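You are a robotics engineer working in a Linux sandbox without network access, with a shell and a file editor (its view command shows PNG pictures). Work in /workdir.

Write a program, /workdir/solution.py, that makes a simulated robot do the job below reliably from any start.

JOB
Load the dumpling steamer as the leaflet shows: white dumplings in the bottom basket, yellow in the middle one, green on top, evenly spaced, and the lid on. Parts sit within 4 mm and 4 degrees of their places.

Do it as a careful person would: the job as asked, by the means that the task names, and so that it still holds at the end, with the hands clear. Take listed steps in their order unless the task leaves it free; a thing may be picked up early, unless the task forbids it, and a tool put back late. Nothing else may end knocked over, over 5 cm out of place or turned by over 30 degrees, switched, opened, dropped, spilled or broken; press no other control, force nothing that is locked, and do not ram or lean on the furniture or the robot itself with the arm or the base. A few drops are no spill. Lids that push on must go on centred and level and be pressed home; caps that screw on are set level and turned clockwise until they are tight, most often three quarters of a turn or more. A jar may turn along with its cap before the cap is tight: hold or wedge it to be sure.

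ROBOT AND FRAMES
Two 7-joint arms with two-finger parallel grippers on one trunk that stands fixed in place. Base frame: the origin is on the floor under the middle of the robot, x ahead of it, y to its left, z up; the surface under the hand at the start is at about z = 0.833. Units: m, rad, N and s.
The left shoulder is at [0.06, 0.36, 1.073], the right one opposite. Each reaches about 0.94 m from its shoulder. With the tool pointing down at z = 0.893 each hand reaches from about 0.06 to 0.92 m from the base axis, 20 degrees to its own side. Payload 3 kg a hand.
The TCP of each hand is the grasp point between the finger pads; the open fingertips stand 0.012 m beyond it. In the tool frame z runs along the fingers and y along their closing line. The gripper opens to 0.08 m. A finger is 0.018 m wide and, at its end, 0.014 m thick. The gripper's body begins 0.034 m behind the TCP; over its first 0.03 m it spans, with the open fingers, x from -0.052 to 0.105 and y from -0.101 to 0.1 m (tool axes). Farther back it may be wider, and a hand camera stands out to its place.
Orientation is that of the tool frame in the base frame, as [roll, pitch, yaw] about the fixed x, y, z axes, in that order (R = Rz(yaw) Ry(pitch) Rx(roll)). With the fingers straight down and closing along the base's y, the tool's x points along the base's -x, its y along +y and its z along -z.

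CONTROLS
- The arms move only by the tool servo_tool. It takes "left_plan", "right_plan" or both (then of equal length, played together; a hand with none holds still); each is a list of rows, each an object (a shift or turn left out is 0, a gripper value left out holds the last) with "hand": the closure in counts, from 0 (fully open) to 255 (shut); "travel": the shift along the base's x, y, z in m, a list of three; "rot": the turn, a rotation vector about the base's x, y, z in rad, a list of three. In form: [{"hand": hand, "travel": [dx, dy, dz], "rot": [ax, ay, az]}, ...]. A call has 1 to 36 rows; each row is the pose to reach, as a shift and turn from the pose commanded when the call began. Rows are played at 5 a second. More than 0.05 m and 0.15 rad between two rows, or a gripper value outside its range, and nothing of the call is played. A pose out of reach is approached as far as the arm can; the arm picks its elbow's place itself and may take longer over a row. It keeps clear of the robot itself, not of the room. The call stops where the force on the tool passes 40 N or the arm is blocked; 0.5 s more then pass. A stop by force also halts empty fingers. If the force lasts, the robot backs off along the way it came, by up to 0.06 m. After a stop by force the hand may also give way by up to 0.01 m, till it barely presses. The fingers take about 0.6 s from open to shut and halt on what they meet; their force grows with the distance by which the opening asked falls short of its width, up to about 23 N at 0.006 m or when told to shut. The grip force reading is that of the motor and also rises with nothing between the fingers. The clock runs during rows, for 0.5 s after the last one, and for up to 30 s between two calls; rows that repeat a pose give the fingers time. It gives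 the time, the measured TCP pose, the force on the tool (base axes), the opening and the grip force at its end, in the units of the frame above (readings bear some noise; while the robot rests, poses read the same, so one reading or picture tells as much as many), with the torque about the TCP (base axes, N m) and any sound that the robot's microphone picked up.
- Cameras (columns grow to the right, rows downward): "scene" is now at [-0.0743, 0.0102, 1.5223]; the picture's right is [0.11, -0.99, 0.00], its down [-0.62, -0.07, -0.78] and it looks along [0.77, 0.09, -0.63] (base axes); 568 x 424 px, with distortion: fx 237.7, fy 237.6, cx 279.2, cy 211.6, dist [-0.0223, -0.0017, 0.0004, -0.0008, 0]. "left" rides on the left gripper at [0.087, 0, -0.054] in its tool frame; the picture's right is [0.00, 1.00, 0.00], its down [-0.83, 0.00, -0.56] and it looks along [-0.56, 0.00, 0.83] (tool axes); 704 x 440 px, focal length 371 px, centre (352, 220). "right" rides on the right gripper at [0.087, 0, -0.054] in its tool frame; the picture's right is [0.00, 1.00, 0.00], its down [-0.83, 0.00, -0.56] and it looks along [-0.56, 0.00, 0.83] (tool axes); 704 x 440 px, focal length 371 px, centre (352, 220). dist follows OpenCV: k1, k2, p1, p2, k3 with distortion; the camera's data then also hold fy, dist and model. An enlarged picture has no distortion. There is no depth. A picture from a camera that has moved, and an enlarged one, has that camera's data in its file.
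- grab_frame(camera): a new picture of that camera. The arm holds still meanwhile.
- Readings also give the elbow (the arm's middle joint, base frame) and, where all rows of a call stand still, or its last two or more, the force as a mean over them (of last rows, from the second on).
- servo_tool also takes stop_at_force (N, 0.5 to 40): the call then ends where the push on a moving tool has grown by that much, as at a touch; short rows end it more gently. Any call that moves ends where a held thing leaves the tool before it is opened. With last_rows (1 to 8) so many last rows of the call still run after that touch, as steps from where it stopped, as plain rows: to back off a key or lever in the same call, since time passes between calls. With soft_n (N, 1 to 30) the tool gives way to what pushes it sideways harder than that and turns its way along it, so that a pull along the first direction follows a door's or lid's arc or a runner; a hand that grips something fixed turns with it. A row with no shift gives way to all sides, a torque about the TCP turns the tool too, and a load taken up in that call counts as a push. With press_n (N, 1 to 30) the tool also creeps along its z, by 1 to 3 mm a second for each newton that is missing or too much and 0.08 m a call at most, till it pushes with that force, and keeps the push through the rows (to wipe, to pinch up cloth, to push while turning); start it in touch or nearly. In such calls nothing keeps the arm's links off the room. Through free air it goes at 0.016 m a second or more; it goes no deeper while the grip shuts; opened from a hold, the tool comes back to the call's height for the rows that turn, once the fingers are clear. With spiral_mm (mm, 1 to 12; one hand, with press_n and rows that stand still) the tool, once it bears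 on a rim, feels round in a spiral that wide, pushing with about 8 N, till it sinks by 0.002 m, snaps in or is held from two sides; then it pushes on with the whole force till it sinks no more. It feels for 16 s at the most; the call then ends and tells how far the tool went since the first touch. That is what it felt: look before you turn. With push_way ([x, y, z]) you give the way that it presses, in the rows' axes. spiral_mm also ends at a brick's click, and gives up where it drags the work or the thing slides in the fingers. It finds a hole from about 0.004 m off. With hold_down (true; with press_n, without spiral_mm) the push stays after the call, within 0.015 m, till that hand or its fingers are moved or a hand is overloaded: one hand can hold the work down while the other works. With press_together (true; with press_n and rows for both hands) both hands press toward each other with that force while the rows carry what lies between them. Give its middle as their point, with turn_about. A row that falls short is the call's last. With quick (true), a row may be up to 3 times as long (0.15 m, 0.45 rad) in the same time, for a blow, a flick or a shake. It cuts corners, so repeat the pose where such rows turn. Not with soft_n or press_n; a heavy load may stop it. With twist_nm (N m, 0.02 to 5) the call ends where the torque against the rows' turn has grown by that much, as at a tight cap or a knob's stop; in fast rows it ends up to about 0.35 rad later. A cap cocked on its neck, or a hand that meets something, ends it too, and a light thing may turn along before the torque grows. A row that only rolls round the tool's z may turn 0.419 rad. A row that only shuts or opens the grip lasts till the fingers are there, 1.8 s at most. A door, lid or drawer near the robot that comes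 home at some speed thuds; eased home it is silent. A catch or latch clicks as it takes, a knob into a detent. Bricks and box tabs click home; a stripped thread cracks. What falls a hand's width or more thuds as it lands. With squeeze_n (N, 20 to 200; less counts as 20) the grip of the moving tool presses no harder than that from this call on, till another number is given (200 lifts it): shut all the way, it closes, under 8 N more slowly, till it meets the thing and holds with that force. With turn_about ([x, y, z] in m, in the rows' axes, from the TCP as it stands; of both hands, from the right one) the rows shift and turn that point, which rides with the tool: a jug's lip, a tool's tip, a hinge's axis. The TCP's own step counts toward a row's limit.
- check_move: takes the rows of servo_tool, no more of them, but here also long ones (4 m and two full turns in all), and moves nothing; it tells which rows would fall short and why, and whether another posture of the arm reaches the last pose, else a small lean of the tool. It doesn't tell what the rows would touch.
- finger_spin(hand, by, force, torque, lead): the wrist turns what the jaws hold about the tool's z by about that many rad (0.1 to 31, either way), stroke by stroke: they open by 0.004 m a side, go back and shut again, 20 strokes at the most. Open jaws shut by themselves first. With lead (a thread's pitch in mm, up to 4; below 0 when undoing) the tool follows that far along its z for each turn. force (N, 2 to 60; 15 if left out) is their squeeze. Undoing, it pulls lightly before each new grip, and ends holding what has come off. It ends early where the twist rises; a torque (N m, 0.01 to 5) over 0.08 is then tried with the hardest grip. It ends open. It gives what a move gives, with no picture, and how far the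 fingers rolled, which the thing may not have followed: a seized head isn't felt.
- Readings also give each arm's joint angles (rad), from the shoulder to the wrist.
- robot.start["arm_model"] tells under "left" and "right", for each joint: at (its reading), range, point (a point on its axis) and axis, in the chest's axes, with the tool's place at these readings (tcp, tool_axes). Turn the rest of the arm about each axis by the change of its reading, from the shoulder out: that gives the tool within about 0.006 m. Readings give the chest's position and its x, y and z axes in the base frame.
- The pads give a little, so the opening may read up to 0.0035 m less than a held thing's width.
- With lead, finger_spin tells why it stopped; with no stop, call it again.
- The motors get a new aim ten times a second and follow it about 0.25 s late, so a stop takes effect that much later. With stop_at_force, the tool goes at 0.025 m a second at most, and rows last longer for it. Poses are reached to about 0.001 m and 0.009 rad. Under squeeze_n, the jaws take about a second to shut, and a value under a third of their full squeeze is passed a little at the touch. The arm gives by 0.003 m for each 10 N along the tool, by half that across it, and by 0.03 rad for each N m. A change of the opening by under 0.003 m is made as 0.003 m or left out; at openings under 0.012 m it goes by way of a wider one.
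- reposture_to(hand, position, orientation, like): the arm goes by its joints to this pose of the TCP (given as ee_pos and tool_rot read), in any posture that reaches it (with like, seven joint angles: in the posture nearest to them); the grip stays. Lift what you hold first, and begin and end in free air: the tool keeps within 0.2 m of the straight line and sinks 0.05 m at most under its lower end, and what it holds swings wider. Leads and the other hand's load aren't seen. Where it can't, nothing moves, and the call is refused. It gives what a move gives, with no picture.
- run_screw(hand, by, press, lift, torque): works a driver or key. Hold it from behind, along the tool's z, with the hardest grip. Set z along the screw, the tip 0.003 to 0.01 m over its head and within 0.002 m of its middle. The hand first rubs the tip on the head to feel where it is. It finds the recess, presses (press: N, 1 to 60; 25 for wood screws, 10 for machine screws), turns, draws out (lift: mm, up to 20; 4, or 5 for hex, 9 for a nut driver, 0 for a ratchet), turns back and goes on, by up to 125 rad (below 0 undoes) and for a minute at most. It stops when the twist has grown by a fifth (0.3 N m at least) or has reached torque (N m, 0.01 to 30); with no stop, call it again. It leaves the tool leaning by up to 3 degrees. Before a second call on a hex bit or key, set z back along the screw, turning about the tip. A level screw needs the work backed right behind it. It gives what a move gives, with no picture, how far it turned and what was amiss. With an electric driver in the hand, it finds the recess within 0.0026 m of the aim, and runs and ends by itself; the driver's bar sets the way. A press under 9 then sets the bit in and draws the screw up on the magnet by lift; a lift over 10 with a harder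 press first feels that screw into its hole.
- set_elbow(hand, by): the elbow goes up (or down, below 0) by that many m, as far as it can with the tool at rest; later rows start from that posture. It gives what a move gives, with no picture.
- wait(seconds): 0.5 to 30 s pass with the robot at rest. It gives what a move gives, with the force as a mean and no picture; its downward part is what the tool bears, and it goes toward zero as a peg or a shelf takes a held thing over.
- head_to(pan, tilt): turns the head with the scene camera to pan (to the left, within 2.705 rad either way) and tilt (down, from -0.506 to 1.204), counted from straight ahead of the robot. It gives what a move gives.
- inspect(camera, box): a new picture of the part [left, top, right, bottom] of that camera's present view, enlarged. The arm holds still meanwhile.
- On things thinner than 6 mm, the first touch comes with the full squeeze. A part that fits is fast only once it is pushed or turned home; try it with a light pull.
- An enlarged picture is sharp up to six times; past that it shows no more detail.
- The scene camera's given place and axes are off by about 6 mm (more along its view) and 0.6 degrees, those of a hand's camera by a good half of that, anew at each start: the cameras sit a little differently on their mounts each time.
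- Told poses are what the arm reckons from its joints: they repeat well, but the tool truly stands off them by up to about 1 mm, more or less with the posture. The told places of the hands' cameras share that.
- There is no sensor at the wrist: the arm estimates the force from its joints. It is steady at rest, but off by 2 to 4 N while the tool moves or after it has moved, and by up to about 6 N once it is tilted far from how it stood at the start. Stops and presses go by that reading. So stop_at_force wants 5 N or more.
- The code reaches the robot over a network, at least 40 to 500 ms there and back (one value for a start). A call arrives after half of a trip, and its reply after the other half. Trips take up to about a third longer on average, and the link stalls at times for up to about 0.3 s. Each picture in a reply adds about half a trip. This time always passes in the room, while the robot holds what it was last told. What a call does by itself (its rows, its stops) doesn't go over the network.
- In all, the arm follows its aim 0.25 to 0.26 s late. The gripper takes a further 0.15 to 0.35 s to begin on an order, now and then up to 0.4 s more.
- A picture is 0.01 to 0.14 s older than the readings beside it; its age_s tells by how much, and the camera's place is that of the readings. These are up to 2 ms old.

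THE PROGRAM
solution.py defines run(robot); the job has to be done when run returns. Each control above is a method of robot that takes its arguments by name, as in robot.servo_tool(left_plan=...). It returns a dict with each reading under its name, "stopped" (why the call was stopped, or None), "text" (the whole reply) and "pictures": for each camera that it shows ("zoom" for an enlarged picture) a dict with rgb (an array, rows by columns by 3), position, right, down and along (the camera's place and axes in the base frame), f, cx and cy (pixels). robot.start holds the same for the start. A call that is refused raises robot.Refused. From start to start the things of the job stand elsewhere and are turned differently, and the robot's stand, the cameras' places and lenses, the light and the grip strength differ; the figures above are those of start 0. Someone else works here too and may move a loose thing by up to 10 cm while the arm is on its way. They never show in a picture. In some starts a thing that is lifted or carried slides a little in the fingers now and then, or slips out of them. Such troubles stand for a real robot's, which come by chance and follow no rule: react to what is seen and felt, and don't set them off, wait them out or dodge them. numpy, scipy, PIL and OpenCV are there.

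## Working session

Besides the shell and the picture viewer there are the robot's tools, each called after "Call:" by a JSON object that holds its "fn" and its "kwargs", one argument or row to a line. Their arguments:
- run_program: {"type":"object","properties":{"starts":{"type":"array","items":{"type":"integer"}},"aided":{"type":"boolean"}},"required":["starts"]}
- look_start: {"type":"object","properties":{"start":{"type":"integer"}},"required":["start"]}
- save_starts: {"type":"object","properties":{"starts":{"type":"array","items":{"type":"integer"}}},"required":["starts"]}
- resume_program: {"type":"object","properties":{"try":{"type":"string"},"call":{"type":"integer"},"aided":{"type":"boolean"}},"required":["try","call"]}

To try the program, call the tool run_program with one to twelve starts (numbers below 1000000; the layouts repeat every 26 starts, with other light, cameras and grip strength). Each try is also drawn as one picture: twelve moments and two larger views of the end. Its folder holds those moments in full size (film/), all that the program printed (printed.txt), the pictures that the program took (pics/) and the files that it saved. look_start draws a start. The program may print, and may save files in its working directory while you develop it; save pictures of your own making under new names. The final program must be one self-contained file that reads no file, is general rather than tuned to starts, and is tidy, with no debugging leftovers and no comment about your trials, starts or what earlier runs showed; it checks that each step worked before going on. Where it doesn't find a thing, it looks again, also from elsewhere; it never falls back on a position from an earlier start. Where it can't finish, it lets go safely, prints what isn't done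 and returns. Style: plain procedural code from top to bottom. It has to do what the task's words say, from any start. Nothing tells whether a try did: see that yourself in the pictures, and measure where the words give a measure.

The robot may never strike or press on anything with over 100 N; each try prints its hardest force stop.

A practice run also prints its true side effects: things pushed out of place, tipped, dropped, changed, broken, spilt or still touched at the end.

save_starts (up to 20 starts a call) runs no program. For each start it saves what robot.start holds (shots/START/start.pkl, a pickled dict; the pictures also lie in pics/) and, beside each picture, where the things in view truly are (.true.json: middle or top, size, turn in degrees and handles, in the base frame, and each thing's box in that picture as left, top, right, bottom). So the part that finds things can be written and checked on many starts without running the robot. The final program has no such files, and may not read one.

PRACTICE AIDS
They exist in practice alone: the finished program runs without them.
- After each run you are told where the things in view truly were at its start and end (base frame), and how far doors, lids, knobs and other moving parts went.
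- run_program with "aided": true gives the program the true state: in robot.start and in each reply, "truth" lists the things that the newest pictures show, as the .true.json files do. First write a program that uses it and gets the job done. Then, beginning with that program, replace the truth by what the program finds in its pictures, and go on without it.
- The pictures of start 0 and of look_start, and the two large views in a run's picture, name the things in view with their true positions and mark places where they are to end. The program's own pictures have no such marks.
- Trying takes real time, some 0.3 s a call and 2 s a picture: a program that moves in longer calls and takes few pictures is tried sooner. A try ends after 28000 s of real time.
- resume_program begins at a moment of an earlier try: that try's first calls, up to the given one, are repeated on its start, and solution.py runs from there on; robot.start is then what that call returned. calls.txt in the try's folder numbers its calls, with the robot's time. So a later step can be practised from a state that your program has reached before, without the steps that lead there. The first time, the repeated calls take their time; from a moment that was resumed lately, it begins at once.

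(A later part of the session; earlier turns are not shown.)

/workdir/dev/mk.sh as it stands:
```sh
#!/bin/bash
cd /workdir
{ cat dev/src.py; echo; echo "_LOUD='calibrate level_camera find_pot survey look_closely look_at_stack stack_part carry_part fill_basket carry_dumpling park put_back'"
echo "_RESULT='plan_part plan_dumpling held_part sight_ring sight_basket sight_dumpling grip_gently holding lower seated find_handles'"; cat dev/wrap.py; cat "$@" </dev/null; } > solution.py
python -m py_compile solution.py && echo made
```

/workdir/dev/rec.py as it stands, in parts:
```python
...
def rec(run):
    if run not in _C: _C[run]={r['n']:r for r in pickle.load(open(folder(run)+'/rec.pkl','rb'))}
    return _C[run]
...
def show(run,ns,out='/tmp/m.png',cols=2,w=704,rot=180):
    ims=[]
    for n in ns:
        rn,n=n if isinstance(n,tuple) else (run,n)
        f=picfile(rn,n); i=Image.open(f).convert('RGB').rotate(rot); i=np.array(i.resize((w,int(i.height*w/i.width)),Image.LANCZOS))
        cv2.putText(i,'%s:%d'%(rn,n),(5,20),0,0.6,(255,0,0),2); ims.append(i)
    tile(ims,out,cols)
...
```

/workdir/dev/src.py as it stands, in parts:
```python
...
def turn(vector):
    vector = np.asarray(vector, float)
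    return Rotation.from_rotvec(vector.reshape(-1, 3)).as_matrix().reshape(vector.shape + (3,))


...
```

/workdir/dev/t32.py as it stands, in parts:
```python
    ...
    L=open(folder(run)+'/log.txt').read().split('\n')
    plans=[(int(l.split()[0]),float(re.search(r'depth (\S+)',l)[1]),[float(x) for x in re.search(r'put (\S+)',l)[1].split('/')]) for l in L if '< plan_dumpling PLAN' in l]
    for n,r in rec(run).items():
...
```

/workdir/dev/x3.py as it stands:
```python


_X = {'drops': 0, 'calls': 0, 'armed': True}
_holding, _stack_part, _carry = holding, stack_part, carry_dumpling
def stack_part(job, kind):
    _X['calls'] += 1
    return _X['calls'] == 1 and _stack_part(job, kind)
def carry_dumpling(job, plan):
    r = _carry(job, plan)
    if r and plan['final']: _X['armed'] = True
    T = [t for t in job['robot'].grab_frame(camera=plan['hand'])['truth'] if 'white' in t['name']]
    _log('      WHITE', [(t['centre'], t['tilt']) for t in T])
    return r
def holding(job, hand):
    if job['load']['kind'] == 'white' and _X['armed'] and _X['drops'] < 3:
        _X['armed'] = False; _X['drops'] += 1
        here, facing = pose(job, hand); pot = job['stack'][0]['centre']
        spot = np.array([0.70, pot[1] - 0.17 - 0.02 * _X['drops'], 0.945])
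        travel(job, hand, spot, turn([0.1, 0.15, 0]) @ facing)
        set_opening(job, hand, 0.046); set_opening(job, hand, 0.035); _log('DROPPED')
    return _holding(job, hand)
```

```bash
cd /workdir && for s in 0 12 5; do echo "=== $s"; grep "WHITE\|DROPPED\|plan_dumpling\|holding False\|SHORT\|move False\|TRUTH\|None\|Trace" runs/021_start$s/log.txt | grep -v "park\|level_cam\|look_at_stack\|carry_part\|put_back\|survey" | sed 's/  */ /g; s/depth 0.0060 merit//; s/plan_dumpling PLAN//' | awk '/WHITE/||/DROP/||/crown/||/False/&&!/PLAN|pick/||/SHORT|None|TRUTH|Trace/' | cut -c1-230; done
```

```text
=== 0
 7 7.9 = whi(0.664,-0.124) gre(0.665,-0.059) yel(0.731,-0.058) gre(0.732,-0.124) whi(0.622,0.012) whi(0.732,-0.192) yel(0.598,-0.123) pot(0.758,0.065) bas(0.663,0.231) bas(0.741,0.386) bas(0.839,0.231) lid(0.908,-0.174) None
 16 21.2 = gre(0.665,-0.059) yel(0.732,-0.060) whi(0.622,0.013) gre(0.729,-0.116) bas(0.663,0.231) bas(0.741,0.386) bas(0.839,0.230) whi(0.664,-0.124) whi(0.732,-0.192) yel(0.598,-0.123) lid(0.908,-0.174) None
 63 122.7 TRUTH [('bamboo ba', [0.76, 0.065, 0.924], 1.0, 0), ('steamer p', [0.76, 0.065, 0.868], 0.0, 0)]
 71 145.9 <  left <white [ 0.6658 -0.1214 0.8499] lean 0.0 sup 0.97 crown 0.69> [err [-0.2 0.6 -0.1] yaw -50.0 tilt 0] pick -40/8 put -30/8 depth 0.0090 merit -0.0013 target [0.7892 0.0482 0.916 ] final True cpu 0.3
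 85 168.4 DROPPED
 86 168.4 < holding False cpu 0.1
 89 171.5 < holding False cpu 0.1
 92 175.3 WHITE [([0.625, 0.011, 0.847], 0), ([0.679, -0.113, 0.855], 0), ([0.732, -0.188, 0.855], 0)]
103 204.2 <  left <white [ 0.6792 -0.1131 0.8502] lean 0.0 sup 0.87 crown 0.53> [err [ 0.2 -0.1 0.2] yaw -58.0 tilt 0] pick -35/8 put -30/8 depth 0.0090 merit -0.0013 target [0.7893 0.0484 0.916 ] final True cpu 0.3
122 234.4 WHITE [([0.625, 0.011, 0.847], 0), ([0.79, 0.048, 0.921], 0), ([0.732, -0.188, 0.855], 0)]
128 245.1 <  left <white [0.6248 0.0108 0.841 ] lean 0.0 sup 0.84 crown 0.68> [err [-0.2 -0.2 -1. ] yaw 100.0 tilt 0] pick -115/-8 put -90/-8 depth 0.0090 merit -0.0016 target [0.7591 0.0987 0.916 ] final True cpu 0.4
142 267.5 DROPPED
143 267.5 < holding False cpu 0.1
146 271.4 < holding False cpu 0.1
149 275.3 WHITE [([0.635, -0.094, 0.855], 0), ([0.79, 0.048, 0.921], 0), ([0.732, -0.188, 0.855], 0)]
160 302.2 <  left <white [ 0.6349 -0.0939 0.8498] lean 0.0 sup 0.87 crown 0.54> [err [-0.1 0.1 -0.2] yaw 81.0 tilt 0] pick 10/-8 put -90/-8 depth 0.0090 merit -0.0015 target [0.7591 0.0986 0.916 ] final True cpu 0.3
179 334.8 WHITE [([0.76, 0.099, 0.921], 0), ([0.79, 0.048, 0.921], 0), ([0.732, -0.188, 0.855], 0)]
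187 352.0 <  right <white [ 0.7319 -0.1885 0.8507] lean 0.0 sup 0.97 crown 0.63> [err [-0.1 -0.5 0.7] yaw -10.0 tilt 0] pick 25/0 put 30/0  -0.0035 target [0.7303 0.0475 0.916 ] final True cpu 0.3
200 371.1 DROPPED
201 371.1 < holding False cpu 0.1
204 374.1 < holding False cpu 0.1
207 377.8 WHITE [([0.76, 0.099, 0.921], 0), ([0.79, 0.048, 0.921], 0), ([0.696, -0.158, 0.855], 0)]
216 401.5 <  right <white [ 0.6958 -0.1586 0.8504] lean 0.0 sup 0.90 crown 0.52> [err [-0.2 -0.6 0.4] yaw -18.0 tilt 0] pick 20/0 put 30/0  -0.0035 target [0.7311 0.0466 0.916 ] final True cpu 0.3
235 432.3 WHITE [([0.76, 0.099, 0.921], 0), ([0.79, 0.048, 0.921], 0), ([0.731, 0.047, 0.921], 0)]
238 438.9 TRUTH [('bamboo ba', [0.76, 0.065, 0.924], 1.0, 0), ('white dum', [0.76, 0.099, 0.921], -19.0, 0), ('white dum', [0.79, 0.048, 0.921], -53.0, 0), ('white dum', [0.731, 0.047, 0.921], -7.0, 0), ('steamer p', [0.76, 0.065,
=== 12
 7 6.3 = whi(0.680,-0.149) yel(0.744,-0.081) gre(0.678,-0.084) gre(0.746,-0.146) whi(0.593,-0.072) pot(0.762,0.064) bas(0.667,0.229) bas(0.735,0.387) bas(0.842,0.228) lid(0.896,-0.152) None
 16 17.0 = yel(0.746,-0.084) gre(0.679,-0.089) bas(0.735,0.388) bas(0.667,0.230) bas(0.841,0.229) whi(0.680,-0.149) gre(0.746,-0.146) whi(0.593,-0.072) lid(0.896,-0.152) None
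 81 132.0 TRUTH [('bamboo ba', [0.76, 0.064, 0.924], -1.0, 0), ('steamer p', [0.76, 0.065, 0.868], 0.0, 0)]
 89 156.5 <  left <white [ 0.6778 -0.1472 0.8501] lean 0.0 sup 0.97 crown 0.70> [err [-0.2 -0.2 0.1] yaw -47.0 tilt 0] pick -40/8 put -30/8 depth 0.0090 merit -0.0013 target [0.7895 0.0474 0.916 ] final True cpu 0.3
102 175.8 DROPPED
103 175.8 < holding False cpu 0.1
106 178.1 < holding False cpu 0.1
109 181.1 WHITE [([0.591, -0.071, 0.855], 0), ([0.684, -0.115, 0.855], 0), ([0.747, -0.21, 0.855], 0)]
120 209.0 <  left <white [ 0.684 -0.1155 0.8504] lean 0.0 sup 0.85 crown 0.53> [err [ 0. -0.5 0.4] yaw -48.0 tilt 0] pick -40/4 put -30/4 depth 0.0075 merit -0.0012 target [0.7897 0.0472 0.916 ] final True cpu 0.4
139 235.5 WHITE [([0.591, -0.071, 0.855], 0), ([0.789, 0.048, 0.921], 0), ([0.747, -0.21, 0.855], 0)]
145 247.1 <  left <white [ 0.5913 -0.0711 0.8504] lean 0.0 sup 0.95 crown 0.70> [err [ 0.3 -0.1 0.4] yaw 111.0 tilt 0] pick -40/-8 put -90/-8 depth 0.0090 merit -0.0014 target [0.76 0.0978 0.916 ] final True cpu 0.4
158 263.9 DROPPED
159 263.9 < holding False cpu 0.1
162 266.4 < holding False cpu 0.1
165 269.6 WHITE [([0.619, -0.079, 0.855], 0), ([0.789, 0.048, 0.921], 0), ([0.747, -0.21, 0.855], 0)]
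176 297.1 <  left <white [ 0.6189 -0.0792 0.8503] lean 0.0 sup 0.86 crown 0.53> [err [-0.1 -0.2 0.3] yaw 87.0 tilt 0] pick -40/-8 put -90/-8 depth 0.0090 merit -0.0014 target [0.7601 0.0979 0.916 ] final True cpu 0.4
195 323.6 WHITE [([0.759, 0.099, 0.921], 0), ([0.789, 0.048, 0.921], 0), ([0.747, -0.21, 0.855], 0)]
203 339.6 <  right <white [ 0.7467 -0.2096 0.8498] lean 0.0 sup 0.97 crown 0.82> [err [-0.3 0.4 -0.2] yaw -7.0 tilt 0] pick 30/0 put 30/0  -0.0036 target [0.7307 0.0466 0.916 ] final True cpu 0.3
216 358.8 DROPPED
217 358.8 < holding False cpu 0.1
220 361.4 < holding False cpu 0.1
223 364.5 WHITE [([0.759, 0.099, 0.921], 0), ([0.789, 0.048, 0.921], 0), ([0.693, -0.159, 0.855], 0)]
233 390.8 <  left <white [ 0.6933 -0.1592 0.8498] lean 0.0 sup 0.97 crown 0.67> [err [ 0.3 -0.2 -0.2] yaw -11.0 tilt 0] pick -40/11 put -150/11 depth 0.0105 merit -0.0051 target [0.7304 0.0475 0.916 ] final True cpu 0.3
251 418.7 WHITE [([0.759, 0.099, 0.921], 0), ([0.789, 0.048, 0.921], 0), ([0.731, 0.046, 0.921], 0)]
254 422.3 TRUTH [('bamboo ba', [0.76, 0.064, 0.924], -1.0, 0), ('white dum', [0.759, 0.099, 0.921], 38.0, 0), ('white dum', [0.789, 0.048, 0.921], -38.0, 0), ('white dum', [0.731, 0.046, 0.921], -121.0, 0), ('steamer p', [0.76, 0.
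=== 5
 7 8.3 = whi(0.614,0.009) whi(0.688,-0.050) yel(0.622,-0.058) yel(0.748,0.023) yel(0.697,-0.117) whi(0.763,-0.108) gre(0.681,0.015) gre(0.754,-0.041) gre(0.632,-0.128) pot(0.760,0.165) bas(0.665,0.330) bas(0.840,0.330) bas(0.800,0
 16 21.2 = yel(0.748,0.022) gre(0.681,0.014) bas(0.666,0.330) bas(0.801,0.491) bas(0.841,0.330) whi(0.614,0.009) whi(0.688,-0.050) yel(0.622,-0.058) yel(0.697,-0.117) whi(0.763,-0.108) gre(0.754,-0.041) gre(0.632,-0.128) lid(0.904
 63 124.4 TRUTH [('bamboo ba', [0.76, 0.164, 0.924], 0.0, 0), ('steamer p', [0.76, 0.165, 0.868], 0.0, 0)]
 71 149.6 <  left <white [ 0.6862 -0.048 0.8511] lean 0.0 sup 0.97 crown 0.59> [err [0.2 0. 1.1] yaw -43.0 tilt 0] pick -35/-4 put 30/-4 depth 0.0075 merit -0.0011 target [0.7305 0.1474 0.916 ] final True cpu 0.4
 84 172.8 DROPPED
 85 172.8 < holding False cpu 0.1
 88 176.3 < holding False cpu 0.1
 91 180.5 WHITE [([0.612, 0.01, 0.855], 0), ([0.686, -0.018, 0.855], 0), ([0.76, -0.105, 0.855], 0)]
102 212.8 <  left <white [0.6129 0.0096 0.851 ] lean 0.0 sup 0.90 crown 0.53> [err [ 0.9 -0.4 1. ] yaw -83.0 tilt 0] pick -30/-4 put 30/-4 depth 0.0075 merit -0.0011 target [0.7305 0.1472 0.916 ] final True cpu 0.4
121 246.3 WHITE [([0.73, 0.147, 0.921], 0), ([0.686, -0.018, 0.855], 0), ([0.76, -0.105, 0.855], 0)]
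128 263.1 <  left <white [ 0.6861 -0.0185 0.8515] lean 0.0 sup 0.95 crown 0.60> [err [ 0.1 -0.5 1.5] yaw -42.0 tilt 0] pick -45/-8 put -90/-8 depth 0.0090 merit -0.0015 target [0.7598 0.1982 0.916 ] final True cpu 0.3
141 284.9 DROPPED
142 284.9 < holding False cpu 0.1
145 288.2 < holding False cpu 0.1
148 292.4 WHITE [([0.73, 0.147, 0.921], 0), ([0.664, -0.022, 0.855], 0), ([0.76, -0.105, 0.855], 0)]
159 324.5 <  left <white [ 0.6644 -0.0219 0.8512] lean 0.0 sup 0.88 crown 0.51> [err [0.4 0.1 1.2] yaw -40.0 tilt 0] pick 30/-8 put -90/-8 depth 0.0090 merit -0.0015 target [0.7597 0.1984 0.916 ] final True cpu 0.4
178 361.6 WHITE [([0.73, 0.147, 0.921], 0), ([0.76, 0.199, 0.921], 0), ([0.76, -0.105, 0.855], 0)]
185 382.0 <  left <white [ 0.7595 -0.1057 0.8516] lean 0.0 sup 0.97 crown 0.64> [err [-0.5 -0.7 1.6] yaw -3.0 tilt 0] pick -35/11 put -25/11 depth 0.0105 merit -0.0051 target [0.7896 0.1473 0.916 ] final True cpu 0.2
198 406.6 DROPPED
199 406.6 < holding False cpu 0.1
202 410.6 < holding False cpu 0.1
205 415.1 WHITE [([0.73, 0.147, 0.921], 0), ([0.76, 0.199, 0.921], 0), ([0.698, -0.064, 0.855], 0)]
216 448.7 <  left <white [ 0.6983 -0.0641 0.8518] lean 0.0 sup 0.89 crown 0.53> [err [ 0.3 -0.1 1.8] yaw -3.0 tilt 0] pick -105/8 put -30/8 depth 0.0090 merit -0.0014 target [0.7895 0.1472 0.916 ] final True cpu 0.4
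235 480.1 WHITE [([0.73, 0.147, 0.921], 0), ([0.76, 0.199, 0.921], 0), ([0.79, 0.147, 0.921], 0)]
238 486.5 TRUTH [('bamboo ba', [0.76, 0.164, 0.924], 0.0, 0), ('white dum', [0.73, 0.147, 0.921], -22.0, 0), ('white dum', [0.76, 0.199, 0.921], -160.0, 0), ('white dum', [0.79, 0.147, 0.921], 72.0, 0), ('steamer p', [0.76, 0.165,
```

```bash
cd /workdir/dev && python - <<'E'
t=open('x3.py').read()
t=t.replace("0.945])","0.965])").replace("turn([0.1, 0.15, 0]) @ facing)","facing @ turn([0, 0.75, 0]))")
open('x3.py','w').write(t)
E
./mk.sh dev/x3.py; cat > wl.sh <<'E'
#!/bin/bash
for d in /workdir/runs/$1*; do echo "=== $d"; grep "WHITE\|DROPPED\|plan_dumpling\|holding False\|SHORT\|move False\|None\|Trace\|STOP" $d/log.txt | grep -v "park\|level_cam\|look_at_stack\|carry_part\|put_back\|survey\|  = \|held thing" | sed 's/  */ /g; s/depth 0.0060 merit//; s/plan_dumpling PLAN//; s/cpu.*//' | awk '!/pick/||/crown/' | cut -c1-200; done
E
chmod +x wl.sh
```

```text
made
```

Call:
{"fn": "run_program", "kwargs": {
  "starts": [0,12,5],
  "aided": true
}}

```text
start 0: the program ran to its end; ended at 1461 s after 575 calls; force stops 0; side effects: none; picture: runs/022_start0/film.png
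truly, at the start (base frame, m): bamboo basket middle [0.665, 0.23, 0.861], turned -90.0 degrees; white dumpling middle [0.625, 0.011, 0.847], turned 100.0 degrees; white dumpling middle [0.666, -0.122, 0.855], turned -50.0 degrees; white dumpling middle [0.732, -0.188, 0.855], turned -10.0 degrees; bamboo basket middle [0.84, 0.23, 0.861], turned -55.0 degrees; yellow dumpling middle [0.6, -0.122, 0.855], turned -90.0 degrees; yellow dumpling middle [0.666, -0.188, 0.855], turned -50.0 degrees; yellow dumpling middle [0.732, -0.056, 0.855], turned -10.0 degrees; bamboo basket middle [0.743, 0.385, 0.861], turned -22.0 degrees; green dumpling middle [0.6, -0.188, 0.855], turned -90.0 degrees; green dumpling middle [0.666, -0.056, 0.855], turned -50.0 degrees; green dumpling middle [0.732, -0.122, 0.855], turned -10.0 degrees; bamboo lid middle [0.912, -0.176, 0.854], turned 155.0 degrees; dumpling board middle [0.666, -0.122, 0.837], turned -90.0 degrees; steamer pot middle [0.76, 0.065, 0.868], turned 0.0 degrees
truly, at the end (base frame, m): bamboo basket middle [0.761, 0.065, 0.924], turned -1.0 degrees; white dumpling middle [0.79, 0.048, 0.921], turned 30.0 degrees; white dumpling middle [0.73, 0.048, 0.921], turned 34.0 degrees; bamboo basket middle [0.84, 0.23, 0.861], turned -55.0 degrees; yellow dumpling middle [0.598, -0.121, 0.855], turned -87.0 degrees; yellow dumpling middle [0.672, -0.209, 0.855], turned -52.0 degrees; yellow dumpling middle [0.732, -0.056, 0.855], turned -10.0 degrees; bamboo basket middle [0.743, 0.385, 0.861], turned -22.0 degrees; green dumpling middle [0.6, -0.188, 0.855], turned -90.0 degrees; green dumpling middle [0.666, -0.056, 0.855], turned -50.0 degrees; green dumpling middle [0.732, -0.122, 0.855], turned -10.0 degrees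; bamboo lid middle [0.912, -0.176, 0.854], turned 155.0 degrees
truly, parts that move: left fridge door turns from 0 (shut) to 105 (open) degrees: 0 at the start, 0 to 0 on the way, 0 at the end
Not done: white, basket, yellow, basket, green, lid
calls 575 time 1460.9 cpu 138

start 12: the program ran to its end; ended at 1259 s after 531 calls; force stops 0; side effects: ds white0 on the floor; picture: runs/022_start12/film.png
truly, at the start (base frame, m): bamboo basket middle [0.665, 0.23, 0.861], turned -90.0 degrees; white dumpling middle [0.591, -0.071, 0.855], turned 111.0 degrees; white dumpling middle [0.678, -0.147, 0.855], turned -47.0 degrees; white dumpling middle [0.747, -0.21, 0.855], turned -7.0 degrees; bamboo basket middle [0.84, 0.23, 0.861], turned -55.0 degrees; yellow dumpling middle [0.612, -0.15, 0.855], turned -87.0 degrees; yellow dumpling middle [0.681, -0.213, 0.855], turned -47.0 degrees; yellow dumpling middle [0.741, -0.078, 0.855], turned -7.0 degrees; bamboo basket middle [0.732, 0.388, 0.861], turned -21.0 degrees; green dumpling middle [0.615, -0.216, 0.855], turned -87.0 degrees; green dumpling middle [0.675, -0.081, 0.855], turned -47.0 degrees; green dumpling middle [0.744, -0.144, 0.855], turned -7.0 degrees; bamboo lid middle [0.897, -0.153, 0.854], turned -15.0 degrees; steamer pot middle [0.76, 0.065, 0.868], turned 0.0 degrees; dumpling board middle [0.678, -0.147, 0.837], turned -87.0 degrees
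truly, at the end (base frame, m): bamboo basket middle [0.761, 0.065, 0.924], turned 0.0 degrees; white dumpling middle [0.79, 0.048, 0.921], turned -38.0 degrees; white dumpling middle [0.731, 0.047, 0.921], turned -76.0 degrees; bamboo basket middle [0.84, 0.23, 0.861], turned -55.0 degrees; yellow dumpling middle [0.612, -0.15, 0.855], turned -87.0 degrees; yellow dumpling middle [0.681, -0.213, 0.855], turned -47.0 degrees; yellow dumpling middle [0.741, -0.078, 0.855], turned -7.0 degrees; bamboo basket middle [0.732, 0.388, 0.861], turned -21.0 degrees; green dumpling middle [0.615, -0.216, 0.855], turned -87.0 degrees; green dumpling middle [0.675, -0.081, 0.855], turned -47.0 degrees; green dumpling middle [0.744, -0.144, 0.855], turned -7.0 degrees; bamboo lid middle [0.897, -0.153, 0.854], turned -15.0 degrees
Not done: white, basket, yellow, basket, green, lid
calls 531 time 1259.1 cpu 136

start 5: the program ran to its end; ended at 1418 s after 593 calls; force stops 2, the hardest at 46 N; side effects: none; picture: runs/022_start5/film.png
truly, at the start (base frame, m): bamboo basket middle [0.665, 0.33, 0.861], turned -90.0 degrees; white dumpling middle [0.612, 0.01, 0.855], turned -83.0 degrees; white dumpling middle [0.686, -0.048, 0.855], turned -43.0 degrees; white dumpling middle [0.76, -0.105, 0.855], turned -3.0 degrees; bamboo basket middle [0.84, 0.33, 0.861], turned -55.0 degrees; yellow dumpling middle [0.62, -0.056, 0.855], turned -83.0 degrees; yellow dumpling middle [0.694, -0.113, 0.855], turned -43.0 degrees; yellow dumpling middle [0.744, 0.026, 0.855], turned -3.0 degrees; bamboo basket middle [0.801, 0.49, 0.861], turned -20.0 degrees; green dumpling middle [0.629, -0.121, 0.855], turned -83.0 degrees; green dumpling middle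 [0.678, 0.018, 0.855], turned -43.0 degrees; green dumpling middle [0.752, -0.04, 0.855], turned -3.0 degrees; bamboo lid middle [0.905, -0.101, 0.854], turned -69.0 degrees; dumpling board middle [0.686, -0.048, 0.837], turned -83.0 degrees; steamer pot middle [0.76, 0.165, 0.868], turned 0.0 degrees
truly, at the end (base frame, m): bamboo basket middle [0.76, 0.164, 0.924], turned -1.0 degrees; white dumpling middle [0.73, 0.147, 0.921], turned -23.0 degrees; white dumpling middle [0.72, -0.067, 0.859], turned -110.0 degrees; white dumpling middle [0.788, 0.148, 0.921], turned 2.0 degrees; bamboo basket middle [0.84, 0.33, 0.861], turned -55.0 degrees; yellow dumpling middle [0.621, -0.056, 0.855], turned -83.0 degrees; yellow dumpling middle [0.694, -0.113, 0.855], turned -43.0 degrees; yellow dumpling middle [0.744, 0.026, 0.855], turned -3.0 degrees; bamboo basket middle [0.801, 0.49, 0.861], turned -20.0 degrees; green dumpling middle [0.629, -0.121, 0.855], turned -83.0 degrees; green dumpling middle [0.678, 0.018, 0.855], turned -43.0 degrees; green dumpling middle [0.752, -0.04, 0.855], turned -3.0 degrees; bamboo lid middle [0.905, -0.101, 0.854], turned -69.0 degrees
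truly, parts that move: left fridge door turns from 0 (shut) to 105 (open) degrees: 0 at the start, 0 to 0 on the way, 0 at the end
Not done: white, basket, yellow, basket, green, lid
calls 593 time 1417.6 cpu 129
```

```bash
cd /workdir && dev/wl.sh 022
```

```text
=== /workdir/runs/022_start0
 77 146.7 . servo left 6 [0.7269 0.0047 0.9385] -29/0 open 5.9 ff 23.2 F [ 0.3 -0.8 2.3] STOP stopped in row 6 (left hand): the force on the tool changed 
 90 179.9 <  left <white [ 0.6657 -0.1219 0.85 ] lean 0.0 sup 0.97 crown 0.66> [err [-0.3 0.1 -0. ] yaw -50.0 tilt 0] pick -40/4 put -30/4 depth 0.0075 merit -0.0008 target [0.7893 0.0479 0.916 ] fina
103 202.7 DROPPED
104 202.7 < holding False 
107 206.8 < holding False 
110 210.7 WHITE [([0.625, 0.011, 0.847], 0), ([0.219, -0.071, 0.06], 0), ([0.732, -0.188, 0.855], 0)]
141 299.2 <  left <white [0.6246 0.0109 0.841 ] lean 0.0 sup 0.85 crown 0.56> [err [-0.4 -0.1 -1. ] yaw 100.0 tilt 0] pick 40/4 put -30/4 depth 0.0075 merit -0.0009 target [0.7889 0.0477 0.916 ] final
160 332.3 WHITE [([0.79, 0.048, 0.921], 0), ([0.219, -0.071, 0.06], 0), ([0.732, -0.188, 0.855], 0)]
192 421.1 <  right <white [ 0.732 -0.1885 0.8503] lean 0.0 sup 0.97 crown 0.68> [err [ 0. -0.5 0.3] yaw -10.0 tilt 0] pick 25/0 put 30/0  -0.0040 target [0.7302 0.0483 0.916 ] final True 
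205 441.8 DROPPED
206 441.8 < holding False 
209 446.1 < holding False 
212 449.8 WHITE [([0.79, 0.048, 0.921], 0), ([0.219, -0.071, 0.06], 0), ([0.698, 0.249, 0.847], 144)]
246 541.9 <  left <white [0.6991 0.2455 0.8511] lean 139.0 sup 0.92 crown 0.28> [err [ 1.1 -3.5 9.1] yaw 157.0 tilt 144] pick -70/21 put 35/-56  0.0000 target [0.6098 0.1849 0.852 ] final False 
265 576.4 WHITE [([0.79, 0.048, 0.921], 0), ([0.219, -0.071, 0.06], 0), ([0.624, 0.195, 0.847], 0)]
296 663.7 <  left <white [0.6239 0.1944 0.8421] lean 0.0 sup 0.91 crown 0.58> [err [-0.1 -0.6 0.1] yaw -11.0 tilt 0] pick -15/-8 put 30/-8 depth 0.0090 merit -0.0014 target [0.7304 0.0483 0.916 ] fina
316 695.6 WHITE [([0.79, 0.048, 0.921], 0), ([0.219, -0.071, 0.06], 0), ([0.73, 0.048, 0.921], 0)]
466 1133.8 < plan_dumpling None 
473 1154.3 < plan_dumpling None 
481 1177.7 < plan_dumpling None 
489 1201.7 < plan_dumpling None 
497 1225.0 < plan_dumpling None 
505 1249.9 < plan_dumpling None 
513 1272.6 < plan_dumpling None 
521 1296.3 < plan_dumpling None 
529 1319.7 < plan_dumpling None 
537 1343.2 < plan_dumpling None 
545 1366.9 < plan_dumpling None 
553 1391.6 < plan_dumpling None 
561 1415.6 < plan_dumpling None 
569 1439.8 < plan_dumpling None 
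=== /workdir/runs/022_start12
 71 131.7 <  left <white [ 0.5915 -0.0712 0.8501] lean 0.0 sup 0.94 crown 0.70> [err [ 0.5 -0.2 0.1] yaw 111.0 tilt 0] pick -40/4 put -30/4 depth 0.0075 merit -0.0009 target [0.7901 0.0475 0.916 ] fin
 84 150.8 DROPPED
 85 150.8 < holding False 
 88 154.3 < holding False 
 91 157.4 WHITE [([-0.253, 0.532, 0.014], 138), ([0.678, -0.147, 0.855], 0), ([0.747, -0.21, 0.855], 0)]
123 237.4 <  left <white [ 0.678 -0.1473 0.8498] lean 0.0 sup 0.88 crown 0.54> [err [-0. -0.3 -0.2] yaw -47.0 tilt 0] pick -40/8 put -30/8 depth 0.0090 merit -0.0013 target [0.7899 0.0476 0.916 ] fina
142 264.1 WHITE [([-0.253, 0.532, 0.014], 138), ([0.79, 0.048, 0.921], 0), ([0.747, -0.21, 0.855], 0)]
174 346.2 <  right <white [ 0.7468 -0.2099 0.8498] lean 0.0 sup 0.97 crown 0.78> [err [-0.2 0.1 -0.2] yaw -7.0 tilt 0] pick 30/0 put 30/0  -0.0000 target [ 0.6096 -0.0851 0.85 ] final False 
187 366.7 DROPPED
188 366.7 < holding False 
191 370.3 < holding False 
194 373.6 WHITE [([-0.253, 0.532, 0.014], 138), ([0.79, 0.048, 0.921], 0), ([0.636, -0.179, 0.855], 0)]
225 454.4 <  left <white [ 0.6363 -0.1791 0.8508] lean 0.0 sup 0.89 crown 0.55> [err [ 0.3 -0.1 0.8] yaw -6.0 tilt 0] pick -80/8 put -150/8 depth 0.0090 merit -0.0016 target [0.7305 0.0483 0.916 ] fin
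244 481.0 WHITE [([-0.253, 0.532, 0.014], 138), ([0.79, 0.048, 0.921], 0), ([0.731, 0.047, 0.921], 0)]
422 956.8 < plan_dumpling None 
429 973.9 < plan_dumpling None 
437 996.0 < plan_dumpling None 
445 1018.0 < plan_dumpling None 
453 1040.5 < plan_dumpling None 
461 1062.4 < plan_dumpling None 
469 1084.3 < plan_dumpling None 
477 1106.4 < plan_dumpling None 
485 1128.4 < plan_dumpling None 
493 1151.5 < plan_dumpling None 
501 1173.7 < plan_dumpling None 
509 1195.9 < plan_dumpling None 
517 1218.7 < plan_dumpling None 
525 1240.9 < plan_dumpling None 
=== /workdir/runs/022_start5
 59 118.6 . servo left 6 [0.721 0.2214 0.9386] 35/0 open 5.3 ff 35.7 F [-1.7 -0.1 1.5] STOP stopped in row 6 (left hand): the force on the tool changed 
 72 152.0 <  left <white [ 0.686 -0.0479 0.8509] lean 0.0 sup 0.97 crown 0.63> [err [0. 0.1 0.9] yaw -43.0 tilt 0] pick -35/-4 put 30/-4 depth 0.0075 merit -0.0012 target [0.7306 0.1473 0.916 ] final 
 85 176.1 DROPPED
 86 176.1 < holding False 
 89 180.7 < holding False 
 92 184.9 WHITE [([0.612, 0.01, 0.855], 0), ([0.581, 0.132, 0.847], 144), ([0.76, -0.105, 0.855], 0)]
107 226.2 <  left <white [0.5841 0.13 0.8516] lean 139.0 sup 0.79 crown 0.22> [err [ 3.1 -2. 9.6] yaw 162.0 tilt 144] pick 15/-14 put -5/35  0.0000 target [0.6201 0.2646 0.852 ] final False 
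125 256.0 WHITE [([0.612, 0.01, 0.855], 0), ([0.621, 0.265, 0.847], 137), ([0.76, -0.105, 0.855], 0)]
140 295.5 < look_closely None 
172 391.0 <  left <white [0.6127 0.0096 0.8513] lean 0.0 sup 0.90 crown 0.53> [err [ 0.7 -0.4 1.3] yaw -83.0 tilt 0] pick -30/-4 put 30/-4 depth 0.0075 merit -0.0012 target [0.7304 0.1471 0.916 ] fina
191 424.2 WHITE [([0.73, 0.147, 0.921], 0), ([0.621, 0.265, 0.847], 137), ([0.76, -0.105, 0.855], 0)]
202 453.3 <  left <white [0.6194 0.2631 0.8509] lean 139.0 sup 0.78 crown 0.27> [err [-1.6 -1.9 8.9] yaw 146.0 tilt 137] pick 60/-56 put 55/35  0.0000 target [0.6199 0.0044 0.86 ] final False 
215 479.3 . servo left 7 [ 0.7007 -0.0447 1.0473] 60/-81 open 35.0 ff 2.1 F [ 4.4 1.3 -1.7] SHORT 
217 481.9 DROPPED
218 481.9 < holding False 
222 490.9 < holding False 
225 495.2 WHITE [([0.73, 0.147, 0.921], 0), ([0.72, -0.067, 0.859], 87), ([0.76, -0.105, 0.855], 0)]
241 540.5 < plan_dumpling None 
257 586.1 < plan_dumpling None 
270 627.6 <  right <white [ 0.7241 -0.07 0.8598] lean 179.0 sup 0.63 crown 0.28> [err [ 4.1 -3. 5.8] yaw -110.0 tilt 87] pick 90/28 put 175/-56  0.0000 target [0.6201 0.0844 0.852 ] final False 
277 648.4 < sight_dumpling None 
278 648.4 WHITE [([0.73, 0.147, 0.921], 0), ([0.72, -0.067, 0.859], 87), ([0.76, -0.105, 0.855], 0)]
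289 679.3 <  right <white [ 0.7248 -0.0704 0.8595] lean 179.0 sup 0.87 crown 0.23> [err [ 4.8 -3.4 5.5] yaw -110.0 tilt 87] pick 90/28 put 145/-56  0.0000 target [0.6198 0.005 0.86 ] final False 
295 695.0 < sight_dumpling None 
296 695.0 WHITE [([0.73, 0.147, 0.921], 0), ([0.72, -0.067, 0.859], 87), ([0.76, -0.105, 0.855], 0)]
311 737.7 < look_closely None 
342 822.5 <  left <white [ 0.7597 -0.1057 0.8511] lean 0.0 sup 0.83 crown 0.49> [err [-0.3 -0.7 1.1] yaw -3.0 tilt 0] pick -35/14 put -30/14 depth 0.0105 merit -0.0057 target [0.7897 0.1473 0.916 ] fi
361 854.7 WHITE [([0.73, 0.147, 0.921], 0), ([0.72, -0.067, 0.859], 87), ([0.788, 0.148, 0.921], 0)]
367 866.5 < plan_dumpling None 
383 911.9 < plan_dumpling None 
399 956.7 <  right <white [ 0.7239 -0.0699 0.8599] lean 179.0 sup 0.60 crown 0.29> [err [ 3.9 -2.9 5.9] yaw -110.0 tilt 87] pick 50/35 put 165/-56  0.0000 target [0.6199 0.0947 0.852 ] final False 
406 977.0 < sight_dumpling None 
407 977.0 WHITE [([0.73, 0.147, 0.921], 0), ([0.72, -0.067, 0.859], 87), ([0.788, 0.148, 0.921], 0)]
409 982.7 . servo right 22 [0.7105 0.008 1.0555] 89/13 open 45.9 ff 0.1 F [-1. -0.7 0.3] SHORT 
410 983.8 . servo right 3 [0.7103 0.0073 1.0607] 89/13 open 45.9 ff 0.2 F [-0.9 -0.8 0.1] SHORT 
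416 996.5 . servo right 3 [0.7108 0.007 1.0651] 89/13 open 45.9 ff 0.0 F [-1.5 0.1 0.9] SHORT 
417 996.5 <  right <white [ 0.7239 -0.0699 0.8599] lean 179.0 sup 0.60 crown 0.29> [err [ 3.9 -2.9 5.9] yaw -110.0 tilt 87] pick 50/35 put 175/-56  0.0000 target [0.6199 0.0849 0.852 ] final False 
418 999.5 . servo right 17 [0.7106 0.0036 1.0649] 92/12 open 45.9 ff 0.0 F [0.2 0.5 0.8] SHORT 
419 1000.6 . servo right 3 [0.7109 0.0027 1.0697] 92/12 open 45.9 ff 0.0 F [-0.1 -0.4 0.5] SHORT 
420 1006.8 . servo left 26 [0.6263 0.0873 1.1699] -160/-0 open 41.2 ff 0.1 F [-1.2 -0.4 -0.2] SHORT 
421 1008.0 . servo left 7 [0.6262 0.0871 1.1699] -160/-0 open 41.2 ff 0.0 F [-2.1 0. -0.7] SHORT 
424 1016.8 . servo right 12 [ 0.7204 -0.0161 1.0698] 73/8 open 45.9 ff 0.0 F [0.8 0.6 0.6] SHORT 
425 1018.0 . servo right 3 [ 0.7203 -0.0168 1.0739] 73/8 open 45.9 ff 0.0 F [ 0.9 -0.1 -0.2] SHORT 
426 1022.0 . servo left 18 [0.6435 0.0831 1.17 ] -24/4 open 41.2 ff 0.1 F [-1.9 -0.3 0.4] SHORT 
427 1022.0 < look_closely None 
433 1036.3 . servo right 3 [ 0.7207 -0.0181 1.0782] 73/8 open 45.9 ff 0.1 F [-0.3 -0.3 0.6] SHORT 
435 1039.3 . servo right 3 [ 0.7203 -0.0179 1.0821] 73/8 open 45.9 ff 0.0 F [ 0.3 0.1 -0.6] SHORT 
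439 1049.0 . servo right 3 [ 0.7206 -0.0184 1.0856] 73/8 open 45.9 ff 0.0 F [ 1.3 -1.4 -0.3] SHORT 
441 1052.2 . servo right 3 [ 0.7209 -0.0199 1.0887] 73/8 open 45.9 ff 0.1 F [ 1.3 -0.3 0. ] SHORT 
445 1063.0 . servo right 3 [ 0.7211 -0.0203 1.0927] 73/8 open 45.9 ff 0.1 F [ 0.2 -0.6 0.6] SHORT 
447 1066.3 . servo right 2 [ 0.7207 -0.0211 1.0963] 73/9 open 45.9 ff 0.0 F [-0.7 -0.7 0.8] SHORT 
451 1075.5 . servo right 2 [ 0.7209 -0.0223 1.0994] 73/9 open 45.9 ff 0.0 F [-0.2 -0.3 0.3] SHORT 
453 1078.6 . servo right 2 [ 0.7206 -0.0219 1.1027] 73/9 open 45.9 ff 0.0 F [0.3 0.2 0.8] SHORT 
461 1095.2 . servo right 2 [ 0.7206 -0.0232 1.1051] 73/9 open 45.9 ff 0.1 F [-0.8 -0.4 0.3] SHORT 
463 1098.4 . servo right 2 [ 0.7204 -0.0229 1.1072] 73/9 open 45.9 ff 0.1 F [-0.4 -0.3 0.7] SHORT 
467 1107.3 . servo right 2 [ 0.7203 -0.023 1.1105] 73/9 open 45.9 ff 0.1 F [-1.4 -0.3 -0.1] SHORT 
469 1110.3 . servo right 2 [ 0.7204 -0.0248 1.1137] 72/9 open 45.9 ff 0.0 F [-1. -0.7 -1.1] SHORT 
472 1120.4 . servo left 21 [0.6124 0.0327 1.1714] -88/1 open 41.2 ff 0.1 F [-7.2 17.5 1.8] SHORT 
474 1126.3 . servo right 8 [ 0.7204 -0.0273 1.1138] 74/9 open 45.9 ff 0.0 F [1. 0.2 1.2] SHORT 
476 1128.3 . servo right 2 [ 0.7206 -0.0287 1.1183] 74/9 open 45.9 ff 0.0 F [ 0.3 -0.2 -0.1] SHORT 
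477 1133.1 . servo left 17 [0.706 0.0497 1.1689] 65/-32 open 41.2 ff 0.1 F [ 0.3 -0.7 -0.6] SHORT 
479 1138.5 . servo right 22 [ 0.7228 -0.0339 1.1184] 68/8 open 45.9 ff 0.1 F [ 0.2 -2.1 0.2] SHORT 
480 1138.5 < look_closely None 
481 1140.5 . servo right 2 [ 0.7229 -0.0347 1.1215] 68/8 open 45.9 ff 0.1 F [ 0.7 -2.3 0.4] SHORT 
487 1153.9 . servo right 2 [ 0.7229 -0.0359 1.1244] 68/8 open 45.9 ff 0.0 F [ 0.1 -0.9 -0.8] SHORT 
489 1157.1 . servo right 2 [ 0.7231 -0.0362 1.1276] 68/8 open 45.9 ff 0.0 F [ 0.2 -0.7 -0.9] SHORT 
493 1165.3 . servo right 2 [ 0.7225 -0.0362 1.1296] 68/8 open 45.9 ff 0.1 F [-0.7 -0.7 0.4] SHORT 
495 1168.5 . servo right 2 [ 0.7224 -0.0374 1.1323] 68/8 open 45.9 ff 0.0 F [-0.3 -0.7 0.1] SHORT 
499 1178.0 . servo right 1 [ 0.722 -0.0367 1.1344] 68/8 open 45.9 ff 0.0 F [-0.6 -0.3 0.3] SHORT 
501 1181.2 . servo right 1 [ 0.7217 -0.0381 1.1377] 68/8 open 45.9 ff 0.0 F [ 0.2 -0.2 0. ] SHORT 
505 1188.5 . servo right 1 [ 0.7221 -0.0388 1.1407] 68/8 open 45.9 ff 0.1 F [ 0.1 -0.7 -1.6] SHORT 
507 1191.6 . servo right 1 [ 0.7209 -0.0386 1.1426] 68/8 open 45.9 ff 0.2 F [-0.1 -0.9 -1. ] SHORT 
515 1207.2 . servo right 1 [ 0.7213 -0.039 1.1448] 68/8 open 45.9 ff 0.0 F [-0.1 -2.1 -0.5] SHORT 
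517 1210.5 . servo right 1 [ 0.7211 -0.0401 1.1485] 67/8 open 45.9 ff 0.0 F [ 0.4 -1.5 0.9] SHORT 
521 1218.5 . servo right 1 [ 0.7218 -0.0408 1.1515] 67/8 open 45.9 ff 0.1 F [-0.9 0.1 0.1] SHORT 
523 1221.7 . servo right 1 [ 0.7209 -0.0419 1.1533] 67/8 open 45.9 ff 0.2 F [-0.8 -0.7 -0.1] SHORT 
526 1232.9 . servo left 26 [0.6322 0.0476 1.1694] -138/2 open 41.2 ff 0.0 F [-0.9 0.6 0.7] STOP stopped in row 25 (left hand): the force on the tool passed SHORT 
528 1240.1 . servo right 20 [ 0.7231 -0.063 1.1554] 94/9 open 45.9 ff 0.2 F [-1.6 -0.2 0.5] SHORT 
530 1242.2 . servo right 1 [ 0.7227 -0.0631 1.1583] 94/9 open 45.9 ff 0.1 F [-1.4 -0.7 0. ] SHORT 
531 1247.8 . servo left 18 [0.6796 0.0031 1.1695] -31/6 open 41.2 ff 0.1 F [-0.9 -0.8 -0.6] STOP stopped in row 18 (left hand): the force on the tool passed SHORT 
533 1255.2 . servo right 13 [ 0.7252 -0.0825 1.1576] 61/3 open 45.9 ff 0.0 F [ 0.1 -0.5 0. ] SHORT 
534 1255.2 < look_closely None 
535 1257.4 . servo right 1 [ 0.7253 -0.0828 1.1608] 61/3 open 45.9 ff 0.2 F [-0.4 -0.4 0. ] SHORT 
541 1271.5 . servo right 1 [ 0.725 -0.0836 1.1629] 61/3 open 45.9 ff 0.1 F [-0.9 0.2 -0.3] SHORT 
543 1274.7 . servo right 1 [ 0.7242 -0.0852 1.1655] 61/3 open 45.9 ff 0.2 F [-1. 0.7 0.2] SHORT 
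555 1312.8 < plan_dumpling None 
563 1334.7 < plan_dumpling None 
571 1356.2 < plan_dumpling None 
579 1377.9 < plan_dumpling None 
587 1399.4 < plan_dumpling None 
```

```bash
cd /workdir/dev && python - <<'E'
from rec import *
R=rec('022_5')
for n in (396,400,402,404,405,408,409,410,416,419,420,433,472,526,531):
    r=R[n]; o=r['out']
    if r['name']!='servo_tool': continue
    h='left' if 'left_plan' in r['kw'] else 'right'
    print(n,h,r['stack'][-3:],np.round(o[h+'_joint angles'],2),'elbow',o[h+'_elbow'],'pos',o[h+'_ee_pos'],'|',o['text'].split('\n')[0][:420] if 'short' in o['text'] else '')
import pickle
st=pickle.load(open('/workdir/shots/0/start.pkl','rb')); print([j['range'] for j in st['arm_model']['right']['joints']] if 'joints' in st['arm_model']['right'] else st['arm_model']['right'])
show('022_5',[270,289,399,139],cols=2)
E
```

```text
396 left ['look_closely', 'travel', 'move'] [ 0.93  1.23 -1.01  0.67  0.69  1.62 -1.19] elbow [0.3019, 0.151, 1.1392] pos [0.7158, -0.0345, 0.9616] | 
400 right ['fill_basket', 'carry_dumpling'] [ 0.92 -0.99 -1.01  2.12 -0.79  1.66  0.12] elbow [-0.0288, -0.5931, 1.2832] pos [0.4395, -0.5993, 1.1686] | 
402 left ['park', 'travel', 'move'] [ 1.77  0.65 -2.28  2.18  0.48  1.43 -1.35] elbow [0.092, 0.2031, 1.3582] pos [0.484, 0.4794, 1.17] | 
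404 right ['carry_dumpling', 'travel', 'move'] [ 2.39 -0.88 -1.62  1.66 -0.87  0.87 -0.03] elbow [0.296, -0.4671, 1.2719] pos [0.7217, -0.0723, 1.1682] | 
405 right ['carry_dumpling', 'travel', 'move'] [ 2.53 -1.07 -2.04  1.8  -1.21  0.44  0.14] elbow [0.3441, -0.469, 1.1929] pos [0.7213, -0.0725, 0.9159] | 
408 right ['look_at_stack', 'travel', 'move'] [ 2.41 -0.95 -1.78  1.79 -1.    0.66  0.04] elbow [0.312, -0.479, 1.2432] pos [0.7219, -0.0735, 1.0562] | 
409 right ['look_at_stack', 'travel', 'move'] [ 2.86 -1.22 -1.61  1.21 -1.09  1.48 -0.62] elbow [0.3691, -0.3641, 1.1799] pos [0.7105, 0.008, 1.0555] | time_s: 982.7
410 right ['park', 'travel', 'move'] [ 2.86 -1.21 -1.61  1.2  -1.09  1.49 -0.62] elbow [0.3679, -0.3641, 1.1819] pos [0.7103, 0.0073, 1.0607] | time_s: 983.8
416 right ['survey', 'travel', 'move'] [ 2.86 -1.21 -1.6   1.19 -1.09  1.5  -0.63] elbow [0.3672, -0.3629, 1.1831] pos [0.7108, 0.007, 1.0651] | time_s: 996.5
419 right ['park', 'travel', 'move'] [ 2.86 -1.2  -1.6   1.19 -1.08  1.51 -0.68] elbow [0.3671, -0.3641, 1.1849] pos [0.7109, 0.0027, 1.0697] | time_s: 1000.6
420 left ['look_closely', 'travel', 'move'] [ 1.35  0.4  -1.1   1.52  0.35  1.44 -2.56] elbow [0.166, 0.224, 1.35] pos [0.6263, 0.0873, 1.1699] | time_s: 1006.8
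433 right ['survey', 'travel', 'move'] [ 2.86 -1.2  -1.57  1.17 -1.18  1.58 -0.37] elbow [0.366, -0.363, 1.1881] pos [0.7207, -0.0181, 1.0782] | time_s: 1036.3
472 left ['look_closely', 'travel', 'move'] [ 0.94  0.28 -0.48  1.48  0.14  1.4  -1.09] elbow [0.1839, 0.256, 1.3569] pos [0.6124, 0.0327, 1.1714] | time_s: 1120.4
526 left ['look_closely', 'travel', 'move'] [ 0.86  0.31 -0.46  1.44  0.19  1.41 -2.  ] elbow [0.197, 0.2562, 1.351] pos [0.6322, 0.0476, 1.1694] | time_s: 1232.9
531 left ['look_closely', 'travel', 'move'] [ 0.14  0.52  0.55  1.19 -0.26  1.4   0.11] elbow [0.2689, 0.2872, 1.3131] pos [0.6796, 0.0031, 1.1695] | time_s: 1247.8
{'at': [0.09512, -0.16755, 0.08674, 2.1204, 0.01623, 1.18857, 0.17663], 'range': [[-2.86234, 2.86234], [-1.72788, 1.72788], [-2.86234, 2.86234], [0.10472, 3.03687], [-2.86234, 2.86234], [-0.57596, 3.12414], [-3.64774, 2.07694]], 'point': [[0.06, -0.36, 0.0], [0.06, -0.36, 0.0], [0.0075, -0.365, 0.3116], [0.0875, -0.3502, 0.3253], [0.4684, -0.2816, 0.2585], [0.4684, -0.2816, 0.2585], [0.555, -0.2662, 0.1515]], 'axis': [[0.0, 0.0, 1.0], [-0.095, 0.9955, 0.0], [-0.1661, -0.0158, 0.986], [-0.1797, 0.9836, -0.0145], [0.9136, 0.1614, -0.3732], [-0.1738, 0.9848, 0.0006], [-0.0004, 0.0005, -1.0]], 'slides': [False, False, False, False, False, False, False], 'tcp': [0.555, -0.2662, 0.0515], 'tool_axes': [[-1.0, 0.0019, 0.0004], [0.0019, 1.0, 0.0005], [-0.0004, 0.0005, -1.0]]}Traceback (most recent call last):
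  File "<stdin>", line 10, in <module>
  File "/workdir/dev/rec.py", line 27, in show
    f=picfile(rn,n); i=Image.open(f).convert('RGB').rotate(rot); i=np.array(i.resize((w,int(i.height*w/i.width)),Image.LANCZOS))
  File "/workdir/dev/rec.py", line 15, in picfile
    return files[len(files)-len(ns)+ns.index(n)]
                                    ~~~~~~~~^^^
ValueError: 139 is not in list
```

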